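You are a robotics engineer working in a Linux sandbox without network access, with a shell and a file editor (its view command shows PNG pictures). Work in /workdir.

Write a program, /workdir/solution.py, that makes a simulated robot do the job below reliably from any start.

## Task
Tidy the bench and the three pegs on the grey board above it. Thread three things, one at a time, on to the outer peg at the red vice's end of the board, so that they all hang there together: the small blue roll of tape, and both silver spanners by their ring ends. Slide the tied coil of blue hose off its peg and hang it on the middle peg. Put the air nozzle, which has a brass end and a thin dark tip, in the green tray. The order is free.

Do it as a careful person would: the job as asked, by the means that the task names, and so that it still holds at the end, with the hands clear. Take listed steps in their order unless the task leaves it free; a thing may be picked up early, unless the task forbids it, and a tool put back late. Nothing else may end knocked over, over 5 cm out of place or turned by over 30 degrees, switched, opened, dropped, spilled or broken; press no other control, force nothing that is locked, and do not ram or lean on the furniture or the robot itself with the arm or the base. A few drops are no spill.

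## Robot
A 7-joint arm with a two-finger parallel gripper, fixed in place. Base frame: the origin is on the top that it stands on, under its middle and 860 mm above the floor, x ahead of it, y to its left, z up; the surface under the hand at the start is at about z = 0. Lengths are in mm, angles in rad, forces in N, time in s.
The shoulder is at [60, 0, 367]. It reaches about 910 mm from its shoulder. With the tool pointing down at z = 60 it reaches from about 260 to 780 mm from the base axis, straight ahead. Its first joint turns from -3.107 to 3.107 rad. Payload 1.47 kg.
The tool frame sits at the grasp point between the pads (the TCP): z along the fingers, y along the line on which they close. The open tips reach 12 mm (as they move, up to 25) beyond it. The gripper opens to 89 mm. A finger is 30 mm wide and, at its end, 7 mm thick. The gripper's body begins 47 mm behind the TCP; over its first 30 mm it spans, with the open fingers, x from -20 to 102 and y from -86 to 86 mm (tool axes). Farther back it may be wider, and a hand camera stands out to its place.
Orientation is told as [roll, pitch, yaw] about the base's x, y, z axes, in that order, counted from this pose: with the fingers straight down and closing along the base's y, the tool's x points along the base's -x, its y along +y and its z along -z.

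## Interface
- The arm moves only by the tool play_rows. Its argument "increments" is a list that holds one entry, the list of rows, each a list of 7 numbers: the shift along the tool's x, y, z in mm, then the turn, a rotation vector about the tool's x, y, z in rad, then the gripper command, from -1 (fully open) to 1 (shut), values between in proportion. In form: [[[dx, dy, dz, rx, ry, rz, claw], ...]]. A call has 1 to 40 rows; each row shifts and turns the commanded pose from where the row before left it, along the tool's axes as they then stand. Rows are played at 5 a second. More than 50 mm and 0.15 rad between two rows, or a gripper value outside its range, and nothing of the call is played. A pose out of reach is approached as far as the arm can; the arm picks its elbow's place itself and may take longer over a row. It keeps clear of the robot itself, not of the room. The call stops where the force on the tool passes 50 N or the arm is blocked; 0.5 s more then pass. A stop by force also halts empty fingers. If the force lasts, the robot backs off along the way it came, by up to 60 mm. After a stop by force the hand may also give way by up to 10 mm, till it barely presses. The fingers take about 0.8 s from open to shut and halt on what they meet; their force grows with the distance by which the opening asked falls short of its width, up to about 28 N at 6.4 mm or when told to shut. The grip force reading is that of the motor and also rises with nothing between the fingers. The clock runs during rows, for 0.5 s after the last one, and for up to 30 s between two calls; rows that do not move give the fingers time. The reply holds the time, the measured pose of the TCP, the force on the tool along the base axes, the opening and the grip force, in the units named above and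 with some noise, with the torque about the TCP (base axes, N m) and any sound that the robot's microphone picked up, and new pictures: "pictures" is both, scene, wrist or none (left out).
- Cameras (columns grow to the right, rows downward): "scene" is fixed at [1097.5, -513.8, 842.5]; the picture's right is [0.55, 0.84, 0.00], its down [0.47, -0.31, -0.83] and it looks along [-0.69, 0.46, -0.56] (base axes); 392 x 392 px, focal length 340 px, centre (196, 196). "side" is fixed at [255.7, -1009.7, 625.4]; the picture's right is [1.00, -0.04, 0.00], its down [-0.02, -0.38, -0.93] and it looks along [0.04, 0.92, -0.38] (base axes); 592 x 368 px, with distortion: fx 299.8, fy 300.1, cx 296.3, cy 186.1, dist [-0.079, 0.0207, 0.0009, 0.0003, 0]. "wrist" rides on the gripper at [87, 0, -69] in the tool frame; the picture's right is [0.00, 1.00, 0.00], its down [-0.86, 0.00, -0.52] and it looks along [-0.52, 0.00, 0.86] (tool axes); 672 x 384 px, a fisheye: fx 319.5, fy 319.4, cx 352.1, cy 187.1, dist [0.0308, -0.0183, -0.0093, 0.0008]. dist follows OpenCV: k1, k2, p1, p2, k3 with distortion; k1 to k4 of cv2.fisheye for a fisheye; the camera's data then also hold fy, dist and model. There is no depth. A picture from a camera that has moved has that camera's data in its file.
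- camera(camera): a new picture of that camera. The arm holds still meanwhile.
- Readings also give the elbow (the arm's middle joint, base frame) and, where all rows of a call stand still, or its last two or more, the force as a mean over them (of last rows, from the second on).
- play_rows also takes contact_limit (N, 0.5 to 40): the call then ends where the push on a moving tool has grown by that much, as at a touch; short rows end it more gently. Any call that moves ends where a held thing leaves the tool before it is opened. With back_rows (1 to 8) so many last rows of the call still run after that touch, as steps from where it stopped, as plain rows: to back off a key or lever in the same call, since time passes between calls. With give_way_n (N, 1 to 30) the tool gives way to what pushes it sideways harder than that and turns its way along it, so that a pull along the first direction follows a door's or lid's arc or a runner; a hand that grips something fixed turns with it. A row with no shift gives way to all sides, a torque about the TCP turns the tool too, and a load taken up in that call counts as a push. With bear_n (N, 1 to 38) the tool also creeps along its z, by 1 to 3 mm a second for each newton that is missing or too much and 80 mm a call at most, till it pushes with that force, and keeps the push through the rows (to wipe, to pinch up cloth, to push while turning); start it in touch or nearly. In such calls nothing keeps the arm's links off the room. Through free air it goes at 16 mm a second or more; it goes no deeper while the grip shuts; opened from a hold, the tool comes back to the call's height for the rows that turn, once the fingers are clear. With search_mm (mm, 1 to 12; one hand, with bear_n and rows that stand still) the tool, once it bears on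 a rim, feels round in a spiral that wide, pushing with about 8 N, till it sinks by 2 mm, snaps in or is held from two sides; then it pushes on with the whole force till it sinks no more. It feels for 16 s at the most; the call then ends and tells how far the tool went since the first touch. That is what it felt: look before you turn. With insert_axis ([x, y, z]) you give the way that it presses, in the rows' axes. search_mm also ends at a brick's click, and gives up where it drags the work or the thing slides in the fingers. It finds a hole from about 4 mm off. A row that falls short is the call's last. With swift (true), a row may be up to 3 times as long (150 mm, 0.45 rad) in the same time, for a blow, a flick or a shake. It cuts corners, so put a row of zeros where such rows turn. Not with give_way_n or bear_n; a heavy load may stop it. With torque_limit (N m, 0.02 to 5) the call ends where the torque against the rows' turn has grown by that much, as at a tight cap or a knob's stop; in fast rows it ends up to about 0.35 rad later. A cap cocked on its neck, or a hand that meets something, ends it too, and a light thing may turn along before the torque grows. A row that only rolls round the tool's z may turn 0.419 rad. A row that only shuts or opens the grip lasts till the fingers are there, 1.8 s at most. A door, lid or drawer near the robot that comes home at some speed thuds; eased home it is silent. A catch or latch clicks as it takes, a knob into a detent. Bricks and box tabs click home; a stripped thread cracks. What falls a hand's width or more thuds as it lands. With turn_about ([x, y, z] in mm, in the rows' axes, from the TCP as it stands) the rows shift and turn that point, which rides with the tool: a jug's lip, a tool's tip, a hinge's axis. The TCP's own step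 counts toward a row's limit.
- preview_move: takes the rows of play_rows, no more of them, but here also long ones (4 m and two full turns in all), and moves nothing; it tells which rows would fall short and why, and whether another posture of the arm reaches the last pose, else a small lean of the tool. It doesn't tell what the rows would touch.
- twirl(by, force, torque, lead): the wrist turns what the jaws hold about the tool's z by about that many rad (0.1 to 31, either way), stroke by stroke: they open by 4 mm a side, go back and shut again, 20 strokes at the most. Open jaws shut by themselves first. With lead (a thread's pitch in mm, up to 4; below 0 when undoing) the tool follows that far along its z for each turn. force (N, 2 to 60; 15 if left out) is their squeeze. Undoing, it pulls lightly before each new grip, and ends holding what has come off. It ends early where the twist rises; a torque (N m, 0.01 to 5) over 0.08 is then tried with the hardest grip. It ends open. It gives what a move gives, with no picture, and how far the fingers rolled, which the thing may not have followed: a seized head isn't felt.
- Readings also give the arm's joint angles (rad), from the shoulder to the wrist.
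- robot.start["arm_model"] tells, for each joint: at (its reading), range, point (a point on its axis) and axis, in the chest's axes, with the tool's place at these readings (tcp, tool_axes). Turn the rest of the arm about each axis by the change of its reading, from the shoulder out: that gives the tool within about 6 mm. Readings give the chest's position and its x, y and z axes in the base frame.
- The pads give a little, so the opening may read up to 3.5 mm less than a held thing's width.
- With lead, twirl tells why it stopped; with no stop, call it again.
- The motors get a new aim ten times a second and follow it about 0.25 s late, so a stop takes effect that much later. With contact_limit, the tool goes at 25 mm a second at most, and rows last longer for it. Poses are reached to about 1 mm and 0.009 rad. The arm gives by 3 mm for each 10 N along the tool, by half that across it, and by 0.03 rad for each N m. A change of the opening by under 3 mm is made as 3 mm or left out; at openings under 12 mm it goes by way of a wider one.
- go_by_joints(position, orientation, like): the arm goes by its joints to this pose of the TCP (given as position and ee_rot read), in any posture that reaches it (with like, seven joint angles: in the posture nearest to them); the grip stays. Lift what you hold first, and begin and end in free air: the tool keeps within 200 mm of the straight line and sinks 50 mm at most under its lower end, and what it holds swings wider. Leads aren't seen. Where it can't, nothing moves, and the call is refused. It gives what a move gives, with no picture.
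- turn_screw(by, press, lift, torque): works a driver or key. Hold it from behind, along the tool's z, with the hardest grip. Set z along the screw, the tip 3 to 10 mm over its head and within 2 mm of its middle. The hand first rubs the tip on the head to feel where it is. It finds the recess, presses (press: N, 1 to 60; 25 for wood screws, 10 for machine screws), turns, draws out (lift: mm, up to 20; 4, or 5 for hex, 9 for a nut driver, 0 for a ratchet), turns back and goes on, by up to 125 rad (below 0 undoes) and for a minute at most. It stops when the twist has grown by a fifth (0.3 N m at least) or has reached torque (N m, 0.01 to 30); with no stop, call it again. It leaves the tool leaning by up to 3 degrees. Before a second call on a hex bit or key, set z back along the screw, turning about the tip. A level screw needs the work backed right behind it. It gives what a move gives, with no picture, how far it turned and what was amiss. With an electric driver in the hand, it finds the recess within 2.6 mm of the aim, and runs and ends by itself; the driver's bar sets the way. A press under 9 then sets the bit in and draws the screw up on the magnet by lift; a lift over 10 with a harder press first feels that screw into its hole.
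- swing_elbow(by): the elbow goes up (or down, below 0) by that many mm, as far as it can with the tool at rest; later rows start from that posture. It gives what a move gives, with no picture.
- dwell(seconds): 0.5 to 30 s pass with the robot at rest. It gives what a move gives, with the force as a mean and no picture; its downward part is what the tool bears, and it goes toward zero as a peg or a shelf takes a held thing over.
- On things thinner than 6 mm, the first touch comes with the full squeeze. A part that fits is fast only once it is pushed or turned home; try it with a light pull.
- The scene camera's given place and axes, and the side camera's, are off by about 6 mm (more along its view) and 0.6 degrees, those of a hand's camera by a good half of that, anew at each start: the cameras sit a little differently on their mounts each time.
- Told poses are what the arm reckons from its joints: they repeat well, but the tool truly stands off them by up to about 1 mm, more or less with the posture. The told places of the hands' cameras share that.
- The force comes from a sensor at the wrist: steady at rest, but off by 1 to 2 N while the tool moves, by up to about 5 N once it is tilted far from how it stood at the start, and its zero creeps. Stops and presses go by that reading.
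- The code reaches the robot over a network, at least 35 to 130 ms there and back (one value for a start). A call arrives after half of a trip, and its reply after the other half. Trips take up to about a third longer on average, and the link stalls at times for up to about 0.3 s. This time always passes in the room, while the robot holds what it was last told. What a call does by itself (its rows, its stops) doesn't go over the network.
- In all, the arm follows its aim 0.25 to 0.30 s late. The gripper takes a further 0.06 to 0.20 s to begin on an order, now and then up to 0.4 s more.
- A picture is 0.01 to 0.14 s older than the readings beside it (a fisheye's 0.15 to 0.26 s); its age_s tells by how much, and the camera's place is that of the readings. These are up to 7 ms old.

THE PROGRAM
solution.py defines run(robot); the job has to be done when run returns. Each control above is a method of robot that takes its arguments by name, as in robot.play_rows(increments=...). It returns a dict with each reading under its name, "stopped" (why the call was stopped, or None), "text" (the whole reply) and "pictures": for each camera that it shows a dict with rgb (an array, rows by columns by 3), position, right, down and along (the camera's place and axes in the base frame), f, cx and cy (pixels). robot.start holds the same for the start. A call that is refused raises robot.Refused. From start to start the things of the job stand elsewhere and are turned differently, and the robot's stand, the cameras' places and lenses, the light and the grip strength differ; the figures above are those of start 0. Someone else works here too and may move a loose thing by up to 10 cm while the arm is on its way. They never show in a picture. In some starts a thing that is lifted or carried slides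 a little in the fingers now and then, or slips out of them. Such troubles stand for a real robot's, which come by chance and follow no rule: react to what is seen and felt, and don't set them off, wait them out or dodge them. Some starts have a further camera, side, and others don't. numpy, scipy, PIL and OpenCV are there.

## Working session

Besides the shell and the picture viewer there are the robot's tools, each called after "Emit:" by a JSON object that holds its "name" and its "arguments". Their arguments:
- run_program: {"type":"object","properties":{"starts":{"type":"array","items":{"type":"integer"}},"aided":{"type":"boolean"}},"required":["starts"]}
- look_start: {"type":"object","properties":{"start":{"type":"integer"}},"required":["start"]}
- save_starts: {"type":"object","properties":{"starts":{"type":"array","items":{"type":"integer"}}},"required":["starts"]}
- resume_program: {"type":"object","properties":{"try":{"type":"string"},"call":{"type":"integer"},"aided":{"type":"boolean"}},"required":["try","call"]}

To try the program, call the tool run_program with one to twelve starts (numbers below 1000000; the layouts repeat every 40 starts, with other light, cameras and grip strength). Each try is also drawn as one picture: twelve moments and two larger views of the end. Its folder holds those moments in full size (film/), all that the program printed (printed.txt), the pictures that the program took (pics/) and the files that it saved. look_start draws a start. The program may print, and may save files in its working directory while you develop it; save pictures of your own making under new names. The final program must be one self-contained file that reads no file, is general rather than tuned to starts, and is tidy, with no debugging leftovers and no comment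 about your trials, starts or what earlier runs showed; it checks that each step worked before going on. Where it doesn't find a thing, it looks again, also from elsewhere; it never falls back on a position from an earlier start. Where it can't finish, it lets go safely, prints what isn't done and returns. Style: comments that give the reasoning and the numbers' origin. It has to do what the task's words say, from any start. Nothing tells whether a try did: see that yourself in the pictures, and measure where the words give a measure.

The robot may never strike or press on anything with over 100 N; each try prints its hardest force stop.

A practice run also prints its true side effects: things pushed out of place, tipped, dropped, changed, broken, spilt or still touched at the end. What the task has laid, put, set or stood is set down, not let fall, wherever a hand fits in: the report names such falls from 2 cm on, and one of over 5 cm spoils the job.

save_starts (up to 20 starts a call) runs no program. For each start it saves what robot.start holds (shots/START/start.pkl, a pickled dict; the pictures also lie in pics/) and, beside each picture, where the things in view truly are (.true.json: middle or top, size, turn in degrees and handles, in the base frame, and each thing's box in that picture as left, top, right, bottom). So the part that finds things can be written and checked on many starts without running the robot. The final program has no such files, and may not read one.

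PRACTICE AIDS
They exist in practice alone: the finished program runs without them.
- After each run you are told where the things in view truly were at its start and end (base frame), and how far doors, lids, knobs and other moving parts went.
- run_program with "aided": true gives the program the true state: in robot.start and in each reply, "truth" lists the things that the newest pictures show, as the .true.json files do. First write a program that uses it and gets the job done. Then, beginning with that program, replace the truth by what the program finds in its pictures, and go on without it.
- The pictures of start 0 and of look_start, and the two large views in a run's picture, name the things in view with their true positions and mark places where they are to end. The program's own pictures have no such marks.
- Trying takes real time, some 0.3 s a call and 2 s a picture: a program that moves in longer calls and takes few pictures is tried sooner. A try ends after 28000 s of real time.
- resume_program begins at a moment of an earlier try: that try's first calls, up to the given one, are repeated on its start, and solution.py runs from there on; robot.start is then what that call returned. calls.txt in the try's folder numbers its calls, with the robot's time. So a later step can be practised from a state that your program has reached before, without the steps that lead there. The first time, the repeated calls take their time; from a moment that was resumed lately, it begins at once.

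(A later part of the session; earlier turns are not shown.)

Emit:
{"name": "run_program", "arguments": {"starts": [17,34,20,28,39,11], "aided": true}}

```text
start 17: the program ran to its end; ended at 889 s after 419 calls; force stops 0; side effects: none; picture: runs/013_start17/film.png
truly, at the start (base frame, mm): insulating tape middle [6.0, -445.0, 10.0], turned 126.0 degrees; right peg top [580.0, -570.0, 463.0], turned -90.0 degrees; spanner middle [50.0, -305.0, 4.0], turned 121.0 degrees; spanner middle [184.0, -494.0, 4.0], turned 92.0 degrees; tied hose coil middle [582.0, -250.0, 405.0], turned -90.0 degrees; middle peg top [580.0, -410.0, 463.0], turned -90.0 degrees; brass air nozzle middle [302.0, -793.0, 7.0], turned 69.0 degrees; green pass tray middle [8.0, -666.0, 15.0], turned 120.0 degrees
truly, at the end (base frame, mm): insulating tape middle [570.0, -570.0, 446.0], turned 91.0 degrees; right peg top [580.0, -570.0, 463.0], turned -90.0 degrees; spanner middle [586.0, -571.0, 380.0], turned -150.0 degrees; spanner middle [600.0, -571.0, 380.0], turned -153.0 degrees; tied hose coil middle [590.0, -411.0, 405.0], turned -92.0 degrees; middle peg top [580.0, -410.0, 463.0], turned -90.0 degrees; brass air nozzle middle [13.0, -669.0, 11.0], turned -19.0 degrees; green pass tray middle [7.0, -668.0, 15.0], turned 120.0 degrees; gauge plunger middle [350.0, -440.0, 125.0], slid to -0.0 (shut 0.0, open 40.0); throttle knob middle [385.0, -210.0, 41.0], turned to 90.0 degrees (shut -90.0, open 90.0); test cylinder rod middle [460.0, -194.0, 40.0], slid to 0.0 (shut 0.0, open 60.0)
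truly, parts that move: gauge plunger slides from 0 (shut) to 40 (open) mm: -0 at the start, -0 to -0 on the way, -0 at the end; hand valve lever turns from -20 (shut) to 20 (open) degrees: -20 at the start, -20 to -20 on the way, -20 at the end; vice jaw slides from 0 (shut) to 80 (open) mm: -0 at the start, -0 to -0 on the way, -0 at the end; test cylinder rod slides from 0 (shut) to 60 (open) mm: 0 at the start, 0 to 0 on the way, 0 at the end; throttle knob turns from -90 (shut) to 90 (open) degrees: 90 at the start, 90 to 90 on the way, 90 at the end; red air valve lever turns from 90 (shut) to 0 (open) degrees: 0 at the start, 0 to 0 on the way, 0 at the end; blue release sleeve slides from 0 (shut) to 5 (open) mm: -0 at the start, -0 to -0 on the way, -0 at the end; vice screw bar turns from 0 (shut) to 200 (open) degrees: -0 at the start, -0 to -0 on the way, -0 at the end
 224.9   ! settle([[  14.4 -645.8   44. ]/-104]) Failed('nothing was felt where the bench should be')
 296.3   ! pick(nozzle ) Failed('the fingers came down on something beside the nozzle')
 348.2   ! pick(nozzle ) Failed('the fingers came down on something beside the nozzle')
 491.2   ! pick(spanner ) Failed('stopped in row 8: the held thing left the tool; the commanded pose is now the measured one')
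 542.8   ! pick(spanner ) Failed('stopped in row 4: the held thing left the tool; the commanded pose is now the measured one')
 680.1   ! pick(spanner ) Failed('the fingers have not got the spanner square between them')
 888.7  END views 66 cpu 96

start 34: the program ran to its end; ended at 743 s after 369 calls; force stops 0; side effects: none; picture: runs/013_start34/film.png
truly, at the start (base frame, mm): insulating tape middle [327.0, -131.0, 10.0], turned -149.0 degrees; right peg top [672.0, 149.0, 463.0], turned -45.0 degrees; spanner middle [169.0, 77.0, 4.0], turned 158.0 degrees; spanner middle [428.0, -109.0, 4.0], turned -45.0 degrees; tied hose coil middle [447.0, 377.0, 405.0], turned -45.0 degrees; middle peg top [559.0, 262.0, 463.0], turned -45.0 degrees; brass air nozzle middle [542.0, 213.0, 7.0], turned 150.0 degrees; green pass tray middle [260.0, -372.0, 15.0], turned 87.0 degrees
truly, at the end (base frame, mm): insulating tape middle [665.0, 142.0, 446.0], turned 136.0 degrees; right peg top [672.0, 149.0, 463.0], turned -45.0 degrees; spanner middle [678.0, 154.0, 380.0], turned -99.0 degrees; spanner middle [688.0, 163.0, 380.0], turned -103.0 degrees; tied hose coil middle [568.0, 269.0, 405.0], turned -45.0 degrees; middle peg top [559.0, 262.0, 463.0], turned -45.0 degrees; brass air nozzle middle [261.0, -375.0, 11.0], turned 131.0 degrees; green pass tray middle [260.0, -373.0, 15.0], turned 87.0 degrees; gauge plunger middle [417.0, 78.0, 125.0], slid to -0.0 (shut 0.0, open 40.0); vice jaw middle [799.0, -134.0, 70.0], slid to -0.0 (shut 0.0, open 80.0); vice screw bar middle [852.0, -187.0, 46.0], turned to -0.0 degrees (shut 0.0, open 200.0)
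truly, parts that move: gauge plunger slides from 0 (shut) to 40 (open) mm: -0 at the start, -0 to -0 on the way, -0 at the end; hand valve lever turns from -20 (shut) to 20 (open) degrees: -20 at the start, -20 to -20 on the way, -20 at the end; vice jaw slides from 0 (shut) to 80 (open) mm: -0 at the start, -0 to -0 on the way, -0 at the end; red air valve lever turns from 90 (shut) to 0 (open) degrees: 0 at the start, 0 to 0 on the way, 0 at the end; test cylinder rod slides from 0 (shut) to 60 (open) mm: 0 at the start, 0 to 0 on the way, 0 at the end; throttle knob turns from -90 (shut) to 90 (open) degrees: 90 at the start, 90 to 90 on the way, 90 at the end; vice screw bar turns from 0 (shut) to 200 (open) degrees: -0 at the start, -0 to -0 on the way, -0 at the end
 177.4   ! pick(nozzle ) Failed("stopped in row 13: the force on the tool changed by as much as was asked; the commanded pose now lies on the row's line, as far along as 
 198.3   ! pick(nozzle ) Failed("stopped in row 14: the force on the tool changed by as much as was asked; the commanded pose now lies on the row's line, as far along as 
 221.6   ! pick(nozzle ) Failed("stopped in row 14: the force on the tool changed by as much as was asked; the commanded pose now lies on the row's line, as far along as 
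 290.7   ! settle([[ 275.3 -357.    43.9]/-134]) Failed('nothing was felt where the bench should be')
 444.2   ! pick(spanner ) Failed('stopped in row 8: the held thing left the tool; the commanded pose is now the measured one')
 743.2  END views 57 cpu 74

start 20: the program ran to its end; ended at 622 s after 334 calls; force stops 0; side effects: none; picture: runs/013_start20/film.png
truly, at the start (base frame, mm): insulating tape middle [300.0, -8.0, 10.0], turned -111.0 degrees; right peg top [470.0, 580.0, 463.0], turned 0.0 degrees; spanner middle [185.0, 76.0, 4.0], turned -85.0 degrees; spanner middle [395.0, 181.0, 4.0], turned -99.0 degrees; tied hose coil middle [150.0, 582.0, 405.0], turned 0.0 degrees; middle peg top [310.0, 580.0, 463.0], turned 0.0 degrees; brass air nozzle middle [525.0, 230.0, 7.0], turned 46.0 degrees; green pass tray middle [581.0, -9.0, 15.0], turned 3.0 degrees
truly, at the end (base frame, mm): insulating tape middle [470.0, 571.0, 446.0], turned -6.0 degrees; right peg top [470.0, 580.0, 463.0], turned 0.0 degrees; spanner middle [471.0, 586.0, 380.0], turned -53.0 degrees; spanner middle [471.0, 602.0, 380.0], turned -51.0 degrees; tied hose coil middle [311.0, 592.0, 405.0], turned 0.0 degrees; middle peg top [310.0, 580.0, 463.0], turned 0.0 degrees; brass air nozzle middle [583.0, -5.0, 11.0], turned 44.0 degrees; green pass tray middle [581.0, -9.0, 15.0], turned 3.0 degrees; gauge plunger middle [340.0, 350.0, 125.0], slid to -0.0 (shut 0.0, open 40.0); throttle knob middle [110.0, 385.0, 41.0], turned to 90.0 degrees (shut -90.0, open 90.0)
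truly, parts that move: red air valve lever turns from 90 (shut) to 0 (open) degrees: 0 at the start, 0 to 0 on the way, 0 at the end; gauge plunger slides from 0 (shut) to 40 (open) mm: -0 at the start, -0 to -0 on the way, -0 at the end; hand valve lever turns from -20 (shut) to 20 (open) degrees: -20 at the start, -20 to -20 on the way, -20 at the end; vice jaw slides from 0 (shut) to 80 (open) mm: -0 at the start, -0 to -0 on the way, -0 at the end; test cylinder rod slides from 0 (shut) to 60 (open) mm: 0 at the start, 0 to 0 on the way, 0 at the end; throttle knob turns from -90 (shut) to 90 (open) degrees: 90 at the start, 90 to 90 on the way, 90 at the end; blue release sleeve slides from 0 (shut) to 5 (open) mm: -0 at the start, -0 to -0 on the way, -0 at the end; vice screw bar turns from 0 (shut) to 200 (open) degrees: -0 at the start, -0 to -0 on the way, -0 at the end
 621.8  END views 49 cpu 60

start 28: the program ran to its end; ended at 1848 s after 894 calls; force stops 2, the hardest at 76 N; side effects: none; picture: runs/013_start28/film.png
truly, at the start (base frame, mm): insulating tape middle [297.0, 19.0, 10.0], turned 126.0 degrees; right peg top [420.0, 580.0, 463.0], turned 0.0 degrees; spanner middle [173.0, 162.0, 4.0], turned 82.0 degrees; spanner middle [471.0, 96.0, 4.0], turned 6.0 degrees; tied hose coil middle [100.0, 582.0, 405.0], turned 0.0 degrees; middle peg top [260.0, 580.0, 463.0], turned 0.0 degrees; brass air nozzle middle [354.0, 468.0, 7.0], turned -3.0 degrees; green pass tray middle [536.0, -64.0, 15.0], turned -128.0 degrees
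truly, at the end (base frame, mm): insulating tape middle [420.0, 593.0, 446.0], turned -180.0 degrees; right peg top [420.0, 580.0, 463.0], turned 0.0 degrees; spanner middle [421.0, 578.0, 380.0], turned -61.0 degrees; spanner middle [421.0, 606.0, 380.0], turned -60.0 degrees; tied hose coil middle [261.0, 592.0, 405.0], turned 0.0 degrees; middle peg top [260.0, 580.0, 463.0], turned 0.0 degrees; brass air nozzle middle [541.0, -72.0, 11.0], turned -87.0 degrees; green pass tray middle [536.0, -64.0, 15.0], turned -128.0 degrees; pliers middle [-299.0, -24.0, 8.0], turned 0.0 degrees
truly, parts that move: gauge plunger slides from 0 (shut) to 40 (open) mm: -0 at the start, -0 to -0 on the way, -0 at the end; hand valve lever turns from -20 (shut) to 20 (open) degrees: -20 at the start, -20 to -20 on the way, -20 at the end; throttle knob turns from -90 (shut) to 90 (open) degrees: 90 at the start, 90 to 90 on the way, 90 at the end; test cylinder rod slides from 0 (shut) to 60 (open) mm: 0 at the start, 0 to 0 on the way, 0 at the end; vice jaw slides from 0 (shut) to 80 (open) mm: -0 at the start, -0 to -0 on the way, -0 at the end; red air valve lever turns from 90 (shut) to 0 (open) degrees: 0 at the start, 0 to 0 on the way, 0 at the end; vice screw bar turns from 0 (shut) to 200 (open) degrees: -0 at the start, -0 to -0 on the way, -0 at the end; blue release sleeve slides from 0 (shut) to 5 (open) mm: -0 at the start, -0 to -0 on the way, -0 at the end
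n them')
 606.9   ! pick(spanner ) Failed('the fingers have not got the spanner square between them')
 671.3   ! pick(spanner ) Failed('the fingers have not got the spanner square between them')
 732.7   ! pick(spanner ) Failed('the fingers have not got the spanner square between them')
 738.4  ! recover() Failed('the arm fell short of its aim')
 902.3   ! pick(spanner ) Failed('the fingers have not got the spanner square between them')
1498.5   ! pick(spanner ) Missing('no spanner is to be seen on the bench')
1498.5  ! hang(spanner 2) Missing('no spanner is to be seen on the bench')
1848.0   ! pick(tape ) Missing('no tape is to be seen on the bench')
1848.0  ! hang(tape 1) Missing('no tape is to be seen on the bench')
Not done: both spanners on the peg (no spanner is to be seen on the bench)
Not done: the tape on the peg (no tape is to be seen on the bench)
1848.0  END views 137 cpu 407

start 39: the program ran to its end; ended at 1001 s after 516 calls; force stops 0; side effects: none; picture: runs/013_start39/film.png
truly, at the start (base frame, mm): insulating tape middle [464.0, 105.0, 10.0], turned 108.0 degrees; right peg top [470.0, 580.0, 463.0], turned 0.0 degrees; spanner middle [194.0, 148.0, 4.0], turned -72.0 degrees; spanner middle [525.0, 190.0, 4.0], turned 0.0 degrees; tied hose coil middle [150.0, 582.0, 405.0], turned 0.0 degrees; middle peg top [310.0, 580.0, 463.0], turned 0.0 degrees; brass air nozzle middle [367.0, 488.0, 7.0], turned 142.0 degrees; green pass tray middle [601.0, -11.0, 15.0], turned 131.0 degrees; red air valve lever middle [-150.0, 512.0, 195.0], turned to 0.0 degrees (shut 90.0, open 0.0)
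truly, at the end (base frame, mm): insulating tape middle [470.0, 572.0, 450.0], turned 180.0 degrees; right peg top [470.0, 580.0, 463.0], turned 0.0 degrees; spanner middle [471.0, 584.0, 380.0], turned -46.0 degrees; spanner middle [471.0, 601.0, 380.0], turned -47.0 degrees; tied hose coil middle [310.0, 590.0, 405.0], turned 0.0 degrees; middle peg top [310.0, 580.0, 463.0], turned 0.0 degrees; brass air nozzle middle [604.0, -15.0, 11.0], turned 172.0 degrees; green pass tray middle [604.0, -14.0, 15.0], turned 132.0 degrees; gauge plunger middle [340.0, 350.0, 125.0], slid to -0.0 (shut 0.0, open 40.0); throttle knob middle [110.0, 385.0, 41.0], turned to 90.0 degrees (shut -90.0, open 90.0); steel setting disc middle [295.0, 250.0, 5.0], turned 0.0 degrees
truly, parts that move: red air valve lever turns from 90 (shut) to 0 (open) degrees: 0 at the start, 0 to 0 on the way, 0 at the end; gauge plunger slides from 0 (shut) to 40 (open) mm: -0 at the start, -0 to -0 on the way, -0 at the end; hand valve lever turns from -20 (shut) to 20 (open) degrees: -20 at the start, -20 to -20 on the way, -20 at the end; throttle knob turns from -90 (shut) to 90 (open) degrees: 90 at the start, 90 to 90 on the way, 90 at the end; vice jaw slides from 0 (shut) to 80 (open) mm: -0 at the start, -0 to -0 on the way, -0 at the end; vice screw bar turns from 0 (shut) to 200 (open) degrees: -0 at the start, -0 to -0 on the way, -0 at the end; test cylinder rod slides from 0 (shut) to 60 (open) mm: 0 at the start, 0 to 0 on the way, 0 at the end
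 227.7   ! pick(nozzle ) Failed('the fingers came down on something beside the nozzle')
 261.3   ! pick(nozzle ) Failed('the fingers came down on something beside the nozzle')
 343.0  ! tidy_nozzle() Failed('the nozzle met something before it was down')
 491.2   ! pick(spanner ) Failed('the fingers have not got the spanner square between them')
 650.9   ! pick(spanner ) Failed('the fingers have not got the spanner square between them')
 697.5   ! pick(spanner ) Failed('the fingers have not got the spanner square between them')
 747.8   ! pick(spanner ) Failed('the fingers have not got the spanner square between them')
 839.8   ! thread(39.50) Failed('the spanner has slipped out of the fingers')
1001.3  END views 77 cpu 111

start 11: the program ran to its end; ended at 542 s after 302 calls; force stops 0; side effects: none; picture: runs/013_start11/film.png
truly, at the start (base frame, mm): insulating tape middle [37.0, -239.0, 10.0], turned 69.0 degrees; right peg top [580.0, -420.0, 463.0], turned -90.0 degrees; spanner middle [134.0, -171.0, 4.0], turned -76.0 degrees; spanner middle [68.0, -514.0, 4.0], turned -15.0 degrees; tied hose coil middle [582.0, -100.0, 405.0], turned -90.0 degrees; middle peg top [580.0, -260.0, 463.0], turned -90.0 degrees; brass air nozzle middle [283.0, -426.0, 7.0], turned -169.0 degrees; green pass tray middle [28.0, -635.0, 15.0], turned 19.0 degrees
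truly, at the end (base frame, mm): insulating tape middle [585.0, -420.0, 446.0], turned 88.0 degrees; right peg top [580.0, -420.0, 463.0], turned -90.0 degrees; spanner middle [532.0, -571.0, 14.0], turned 91.0 degrees; spanner middle [602.0, -421.0, 380.0], turned -140.0 degrees; tied hose coil middle [589.0, -259.0, 405.0], turned -90.0 degrees; middle peg top [580.0, -260.0, 463.0], turned -90.0 degrees; brass air nozzle middle [29.0, -633.0, 11.0], turned 153.0 degrees; green pass tray middle [28.0, -635.0, 15.0], turned 19.0 degrees; gauge plunger middle [350.0, -290.0, 125.0], slid to -0.0 (shut 0.0, open 40.0); vice jaw middle [470.0, -711.0, 70.0], slid to -0.0 (shut 0.0, open 80.0); vice screw bar middle [470.0, -785.0, 46.0], turned to -0.0 degrees (shut 0.0, open 200.0)
truly, parts that move: gauge plunger slides from 0 (shut) to 40 (open) mm: -0 at the start, -0 to -0 on the way, -0 at the end; hand valve lever turns from -20 (shut) to 20 (open) degrees: -20 at the start, -20 to -20 on the way, -20 at the end; vice jaw slides from 0 (shut) to 80 (open) mm: -0 at the start, -0 to -0 on the way, -0 at the end; red air valve lever turns from 90 (shut) to 0 (open) degrees: 0 at the start, 0 to 0 on the way, 0 at the end; test cylinder rod slides from 0 (shut) to 60 (open) mm: 0 at the start, 0 to 0 on the way, 0 at the end; throttle knob turns from -90 (shut) to 90 (open) degrees: 90 at the start, 90 to 90 on the way, 90 at the end; vice screw bar turns from 0 (shut) to 200 (open) degrees: -0 at the start, -0 to -0 on the way, -0 at the end
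 379.1   ! thread(39.50) Failed('the spanner has slipped out of the fingers')
 407.6    ! begin() Failed('the arm has no way there')
 410.0    ! begin() Failed('the arm has no way there')
 412.2    ! begin() Failed('the arm has no way there')
 414.4    ! begin() Failed('the arm has no way there')
 416.4    ! begin() Failed('the arm has no way there')
 418.4    ! begin() Failed('the arm has no way there')
 530.6    ! begin() Failed('the arm has no way there')
 532.7    ! begin() Failed('the arm has no way there')
 535.0    ! begin() Failed('the arm has no way there')
 537.3    ! begin() Failed('the arm has no way there')
 539.5    ! begin() Failed('the arm has no way there')
 541.5    ! begin() Failed('the arm has no way there')
Not done: both spanners on the peg (the arm has no way there)
 541.5  END views 47 cpu 74
```

```bash
cd /workdir; grep -c SWING runs/013*/log.txt; grep SWING runs/013*/log.txt | cut -c1-200 | head -12; grep -v "pegs\|measure_peg\|find_board\|SWING" runs/013_start28/log.txt | sed 's/stopped in row [0-9]*: the force on the tool changed by as much as was aske\?/touch/' | grep -v "! hang\|> hang\|> pick\|> recover" | cut -c1-165 | sed -n '10,125p'
```

```text
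runs/013_start11/log.txt:0
runs/013_start17/log.txt:0
runs/013_start20/log.txt:5
runs/013_start28/log.txt:4
runs/013_start34/log.txt:0
runs/013_start39/log.txt:14
runs/013_start20/log.txt: 303.6   SWING from [0.9, 0.18, -0.56, 1.71, -0.16, 1.25, -2.55] to [2.67, 0.42, -1.61, 2.44, -2.85, 0.78, -2.92] got [2.45, 0.44, -1.49, 2.35, -2.51, 0.82, -2.84] [445.3 444.
runs/013_start20/log.txt: 340.0     SWING from [1.74, -0.03, -0.66, 2.47, -2.84, 0.91, 2.94] to [-0.35, -0.04, -0.06, 1.76, -2.65, -1.2, 1.22] got [0.0, -0.04, -0.4, 1.76, -2.67, -1.2, 1.24] [450.9 -3
runs/013_start20/log.txt: 484.2   SWING from [-0.78, -0.38, 1.42, 2.07, 0.71, -0.25, -0.52] to [-1.09, -0.75, 2.08, 2.51, 0.26, -1.19, 0.56] got [-0.85, -0.48, 1.57, 2.18, 0.57, -0.48, -0.21] [525.9 4
runs/013_start20/log.txt: 611.1   SWING from [-0.89, -0.42, 1.32, 2.57, 0.27, -0.69, 0.36] to [-1.07, -0.78, 2.05, 2.51, 0.25, -1.19, 0.6] got [-0.95, -0.54, 1.56, 2.55, 0.25, -0.86, 0.44] [516.1 316.
runs/013_start20/log.txt: 611.1   SWING from [-0.95, -0.54, 1.56, 2.55, 0.25, -0.86, 0.44] to [-1.12, -0.72, 2.12, 2.5, 0.27, -1.2, 0.52] got [-0.95, -0.54, 1.56, 2.55, 0.25, -0.86, 0.44] [516.1 316.3
runs/013_start28/log.txt:  61.4    SWING from [0.92, -0.04, -0.63, 1.8, 1.23, 0.42, -1.34] to [2.03, -0.02, -0.66, 2.86, -0.2, -1.28, 0.05] got [1.27, -0.02, -0.12, 2.65, 0.08, -0.94, -0.22] [296.4 48
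runs/013_start28/log.txt:1021.1     SWING from [0.24, -0.13, 0.1, 2.11, 0.09, 1.04, -0.48] to [0.42, -0.02, -0.04, 2.07, -0.06, 1.22, 2.75] got [0.14, -0.02, 0.23, 2.06, -0.05, 1.22, 2.75] [465.9 145.
runs/013_start28/log.txt:1449.1     SWING from [1.16, -0.15, -1.41, 2.15, -0.24, 0.46, -0.06] to [0.3, -0.0, -2.26, 2.07, -0.0, 0.54, 0.0] got [0.05, 0.0, -2.01, 2.08, 0.01, 0.54, -0.0] [-157.9 -536.4
runs/013_start28/log.txt:1689.0     SWING from [0.96, 0.86, 1.76, 1.98, -1.19, 1.02, 0.73] to [0.04, 1.37, 2.6, 2.29, -1.25, 1.49, 0.74] got [-0.34, 1.16, 2.59, 2.33, -0.98, 1.14, 0.59] [  4.7 389.1 5
runs/013_start39/log.txt:   3.7   SWING from [1.57, -0.08, 0.06, 1.39, 0.0, 1.83, -1.51] to [1.45, -1.42, 0.13, 2.84, 0.4, 0.52, -0.29] got [1.55, -0.35, 0.07, 1.68, 0.08, 1.57, -1.26] [ 14.8 393.9 59
runs/013_start39/log.txt:   3.7   SWING from [1.55, -0.35, 0.07, 1.68, 0.08, 1.57, -1.26] to [1.43, -1.43, 0.14, 2.83, 0.44, 0.53, -0.31] got [1.55, -0.35, 0.07, 1.68, 0.08, 1.57, -1.26] [ 14.8 393.9 
runs/013_start39/log.txt:   3.7   SWING from [1.55, -0.35, 0.07, 1.68, 0.08, 1.57, -1.26] to [1.41, -1.43, 0.16, 2.83, 0.49, 0.54, -0.35] got [1.55, -0.35, 0.07, 1.68, 0.08, 1.57, -1.26] [ 14.8 393.9 
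 186.6    spot( nozzle [350.2 469.7   0. ]/177) = [351.9 470.6   0. ]/177 
 200.0    spot( nozzle [351.9 470.6   0. ]/177) = [343.1 471.3   0. ]/177 
 206.2     stop: touch F [-0.3  0.5  0. ] at [362.7 470.   28.5]
 206.2    settle([[362.3 470.3  30.4]/-3] 1.74) = -0.17 
 212.7    grip nozzle False w 11.5 moved [0. 0. 0.] [0. 0. 0.]
 216.8   pick(nozzle ) = True 
 220.1   begin() = Way(0.0 end=[539.  -80.7  33.4] z=[ -3.  50. -87.] n=3) 
 220.9   spot( tray [537.8 -61.5   0. ]/52) = [537.8 -63.4   0. ]/52 
 232.2   spot( tray [537.8 -63.4   0. ]/52) = [537.5 -62.4   0. ]/52 
 233.7   grip nozzle False w 11.5 moved [0. 0. 0.] [0. 0. 0.]
 238.9    stop: touch F [0.2 0.1 0.1] at [538.7 -80.9  34.7]
 238.9   settle([[538.8 -81.6  33.4]/-86]) = 1.29 
 251.9    round [537.5 -62.4   0. ] {'spanner': ['0.88 [467.9  98.1   0. ]/-174', '0.71 [171.5 161.7   0. ]/-99'], 'tape': ['0.88 [296.6  21.8   0. ]/0'], 'nozzle': 
 251.9   nozzle_in_tray() = True cpu3
 251.9   > choose_peg()
 267.4    begin() = Way(0.0 end=[448.   95.9  26.2] z=[   0.    0. -100.] n=3) 
 268.2    spot( spanner [467.9  98.1   0. ]/-174) = [468.6  93.7   0. ]/-174 
 280.9    spot( spanner [468.6  93.7   0. ]/-174) = [470.4  94.2   0. ]/-174 
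 287.8     stop: touch F [ 0.5 -0.2  0.9] at [451.4  92.6  24.8]
 287.8    settle([[450.5  92.2  26.2]/-174] 1.50) = 0.07 
 294.1    fit_ring() = [0.81 [-17.9  -1.6  26.5]/0] 
 294.1    grip spanner True w 13.3 moved [ 2.1 -1.6  0.3] [ 0. -1.  0.]
 297.9   pick(spanner ) = True cpu4
 297.9   > thread(52.50)
 307.6    begin() = Way(0.0 end=[419.  580.9 403.8] z=[  1. 100.  -2.] n=6) 
 308.4    fit_ring() = [0.79 [-18.4  -2.6  26.2]/0] 
 308.4    grip spanner True w 13.3 moved [-0.5 -1.  -0.3] [0. 1. 0.]
 323.9    stop: touch F [-0.9 -1.2  0.6] at [419.1 581.5 400.2]
 335.8   spanners_hanging() = 1 
 335.8   tape_hanging() = 0 
 349.1    begin() = Way(7.8 end=[176.3 140.   30.4] z=[-38. -33. -87.] n=3) 
 350.0    spot( spanner [171.5 161.7   0. ]/-99) = [174.1 158.6   0. ]/-98 
 362.5    spot( spanner [174.1 158.6   0. ]/-98) = [175.2 158.    0. ]/-99 
 368.9     stop: touch F [0.6 0.5 0.7] at [180.3 137.8  25.1]
 368.9    settle([[179.9 136.3  30.4]/-139] 5.13) = -0.12 
 371.1   ! pick(spanner ) Failed('the fingers have not got the spanner square between them')
 390.1    begin() = Way(8.9 end=[181.6 171.4  29.3] z=[-20. -17. -97.] n=5) 
 390.9    spot( spanner [175.2 158.    0. ]/-99) = [175.4 170.6   0. ]/-112 
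 395.6    begin() = Way(8.9 end=[184.7 182.1  29.3] z=[-23. -12. -97.] n=5) 
 396.4    spot( spanner [175.4 170.6   0. ]/-112) = [175.2 170.4   0. ]/-112 
 408.8    spot( spanner [175.2 170.4   0. ]/-112) = [176.2 170.7   0. ]/-111 
 418.4     stop: touch F [0.2 0.9 0.9] at [184.5 183.5  23.8]
 418.4    settle([[255.2 184.1  41.3]/-151 [185.2 182.4  41.3]/-151 [185.2 182.4  29.3]/-151] 5.61) = 0.15 
 420.7    stop: stopped in row 1: the force on the tool passed its limit at 76 N (the  F [ 0.4 -1.   5.1] at [185.4 183.6  33. ]
 420.7   ! pick(spanner ) Failed('the fingers have not got the spanner square between them')
 444.0    begin() = Way(5.3 end=[192.8 213.3  29.3] z=[ -9. -24. -97.] n=3) 
 444.8    spot( spanner [176.2 170.7   0. ]/-111) = [172.2 184.3   0. ]/-121 
 452.6    begin() = Way(9.2 end=[178.6 168.6  27.3] z=[-79. -28. -54.] n=3) 
 453.4    spot( spanner [172.2 184.3   0. ]/-121) = [171.7 183.5   0. ]/-120 
 467.0    spot( spanner [171.7 183.5   0. ]/-120) = None 
 488.9    round [171.7 183.5   0. ] {'spanner': ['0.66 [168.4 187.    0. ]/-120'], 'tape': ['0.90 [295.1  21.    0. ]/0'], 'nozzle': ['0.90 [540.1 -68.1   0. ]/92'],
 505.8    begin() = Way(7.9 end=[178.1 199.2  29.3] z=[-20. -17. -97.] n=5) 
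 506.6    spot( spanner [168.4 187.    0. ]/-120) = [169.  187.3   0. ]/-121 
 520.3    spot( spanner [169.  187.3   0. ]/-121) = [168.  185.4   0. ]/-121 
 529.5     stop: touch F [-0.3  0.3  0.8] at [178.3 197.9  26.7]
 529.5    settle([[247.9 196.5  41.3]/39 [177.9 197.3  41.3]/39 [177.9 197.3  29.3]/39] 2.58) = 0.02 
 531.8    stop: stopped in row 1: the force on the tool passed its limit at 50 N (the  F [0.4 0.5 0.4] at [179.7 198.8  33.1]
 531.8   ! pick(spanner ) Failed('the fingers have not got the spanner square between them')
 556.1    begin() = Way(7.7 end=[189.7 225.3  29.3] z=[ -5. -25. -97.] n=3) 
 557.0    spot( spanner [168.  185.4   0. ]/-121) = None 
 568.4    round [168.  185.4   0. ] {'spanner': ['0.62 [159.7 199.4   0. ]/-125'], 'tape': ['0.90 [294.9  21.    0. ]/0'], 'nozzle': ['0.90 [540.1 -68.1   0. ]/92'],
 584.8    begin() = Way(8.7 end=[181.4 238.2  29.3] z=[  2. -26. -97.] n=3) 
 585.6    spot( spanner [159.7 199.4   0. ]/-125) = [163.  197.8   0. ]/-125 
 597.6    spot( spanner [163.  197.8   0. ]/-125) = [162.5 197.9   0. ]/-126 
 604.4     stop: touch F [0.3 0.1 1.1] at [184.4 236.9  23.6]
 604.4    settle([[184.8 236.3  29.3]/-86] 5.61) = -0.05 
 606.9   ! pick(spanner ) Failed('the fingers have not got the spanner square between them')
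 626.6    begin() = Way(5.6 end=[171.6 210.7  29.3] z=[-15. -21. -97.] n=5) 
 627.5    spot( spanner [162.5 197.9   0. ]/-126) = [139.1 192.7   0. ]/-117 
 644.3    begin() = Way(9.8 end=[146.4 177.3  27.3] z=[-77. -33. -54.] n=5) 
 645.1    spot( spanner [139.1 192.7   0. ]/-117) = [138.5 193.    0. ]/-118 
 658.4    spot( spanner [138.5 193.    0. ]/-118) = [138.7 192.4   0. ]/-118 
 668.6     stop: touch F [-0.6  0.6 -0.3] at [146.5 177.   23.9]
 668.6    settle([[215.6 177.1  39.3]/-158 [145.6 176.9  39.3]/-158 [145.6 176.9  27.3]/-158] 3.60) = 0.18 
 671.3   ! pick(spanner ) Failed('the fingers have not got the spanner square between them')
 700.1    begin() = Way(9.4 end=[152.7 235.2  30.4] z=[ 10. -49. -87.] n=3) 
 700.9    spot( spanner [138.7 192.4   0. ]/-118) = [151.6 173.    0. ]/-121 
 708.2    begin() = Way(6.0 end=[175.1 212.2  29.3] z=[-13. -22. -97.] n=5) 
 709.0    spot( spanner [151.6 173.    0. ]/-121) = [150.4 171.3   0. ]/-121 
 721.6    spot( spanner [150.4 171.3   0. ]/-121) = [151.3 171.    0. ]/-121 
 730.5     stop: touch F [ 0.2 -0.3  1. ] at [175.7 211.1  27.9]
 730.5    settle([[244.8 210.6  41.3]/-121 [174.8 210.2  41.3]/-121 [174.8 210.2  29.3]/-121] 1.48) = 0.13 
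 732.7   ! pick(spanner ) Failed('the fingers have not got the spanner square between them')
 738.4  ! recover() Failed('the arm fell short of its aim')
 767.9    begin() = Way(0.0 end=[294.9  21.   22.2] z=[   0.    0. -100.] n=3) 
 768.7    spot( tape [294.9  21.    0. ]/0) = [295.9  21.6   0. ]/0 
 779.8    spot( tape [295.9  21.6   0. ]/0) = [295.7  21.2   0. ]/0 
 785.5     stop: touch F [-0.5 -0.7  0.9] at [296.1  20.8  14.9]
 785.5    settle([[295.7  21.2  22.2]/20] 7.74) = 0.42 
 792.4    grip tape True w 60.1 moved [-0.6 -2.4  0. ] [0. 0. 0.]
 795.9   pick(tape ) = True 
 795.9   > thread(34)
 804.7    begin() = Way(0.0 end=[419.8 571.4 460.4] z=[  1. 100.   0.] n=6) 
 805.5    grip tape True w 60.1 moved [1.5 0.1 0. ] [-0. -0. -0.]
 819.9    stop: touch F [-2.3 -1.8  0.8] at [419.5 571.6 445.5]
 829.5   spanners_hanging() = 1 
 829.5   tape_hanging() = 1 
 829.5  > move_coil()
 841.5   look_at_coil() = 1 
 841.5  > tidy_nozzle()
 853.7    round [537.5 -62.4   0. ] {'spanner': ['0.73 [151.3 171.    0. ]/-121', '0.59 [128.6 140.7   0. ]/-125'], 'tape': [], 'nozzle': ['0.88 [540.3 -68.6   0. ]/
 853.7   nozzle_in_tray() = True cpu3
 867.5   spanners_hanging() = 1 
 867.5   tape_hanging() = 1 
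 874.7    begin() = Way(10.2 end=[149.9 142.3  27.3] z=[-79. -27. -54.] n=5) 
 875.5    spot( spanner [151.3 171.    0. ]/-121) = [149.8 170.4   0. ]/-122 
 889.3    spot( spanner [149.8 170.4   0. ]/-122) = [149.8 169.    0. ]/-123 
 899.6     stop: touch F [-0.9  0.5 -0.3] at [148.3 141.5  23.5]
 899.6    settle([[217.5 139.3  39.3]/-163 [147.5 140.4  39.3]/-163 [147.5 140.4  27.3]/-163] 3.60) = -0.22 
 902.3   ! pick(spanner ) Failed('the fingers have not got the spanner square between them')
 925.7    begin() = Way(10.8 end=[186.5 205.1  29.4] z=[-68. -21. -71.] n=5) 
 926.5    spot( spanner [149.8 169.    0. ]/-123) = [159.  151.9   0. ]/-126 
 940.4    begin() = Way(8.7 end=[172.2 162.6  30.4] z=[-42. -28. -87.] n=5) 
 941.2    spot( spanner [159.  151.9   0. ]/-126) = [156.3 155.9   0. ]/-127 
 955.9    spot( spanner [156.3 155.9   0. ]/-127) = [155.5 154.6   0. ]/-128 
 964.9     stop: touch F [-0.2 -0.2 -0.2] at [170.1 165.5  28. ]
```

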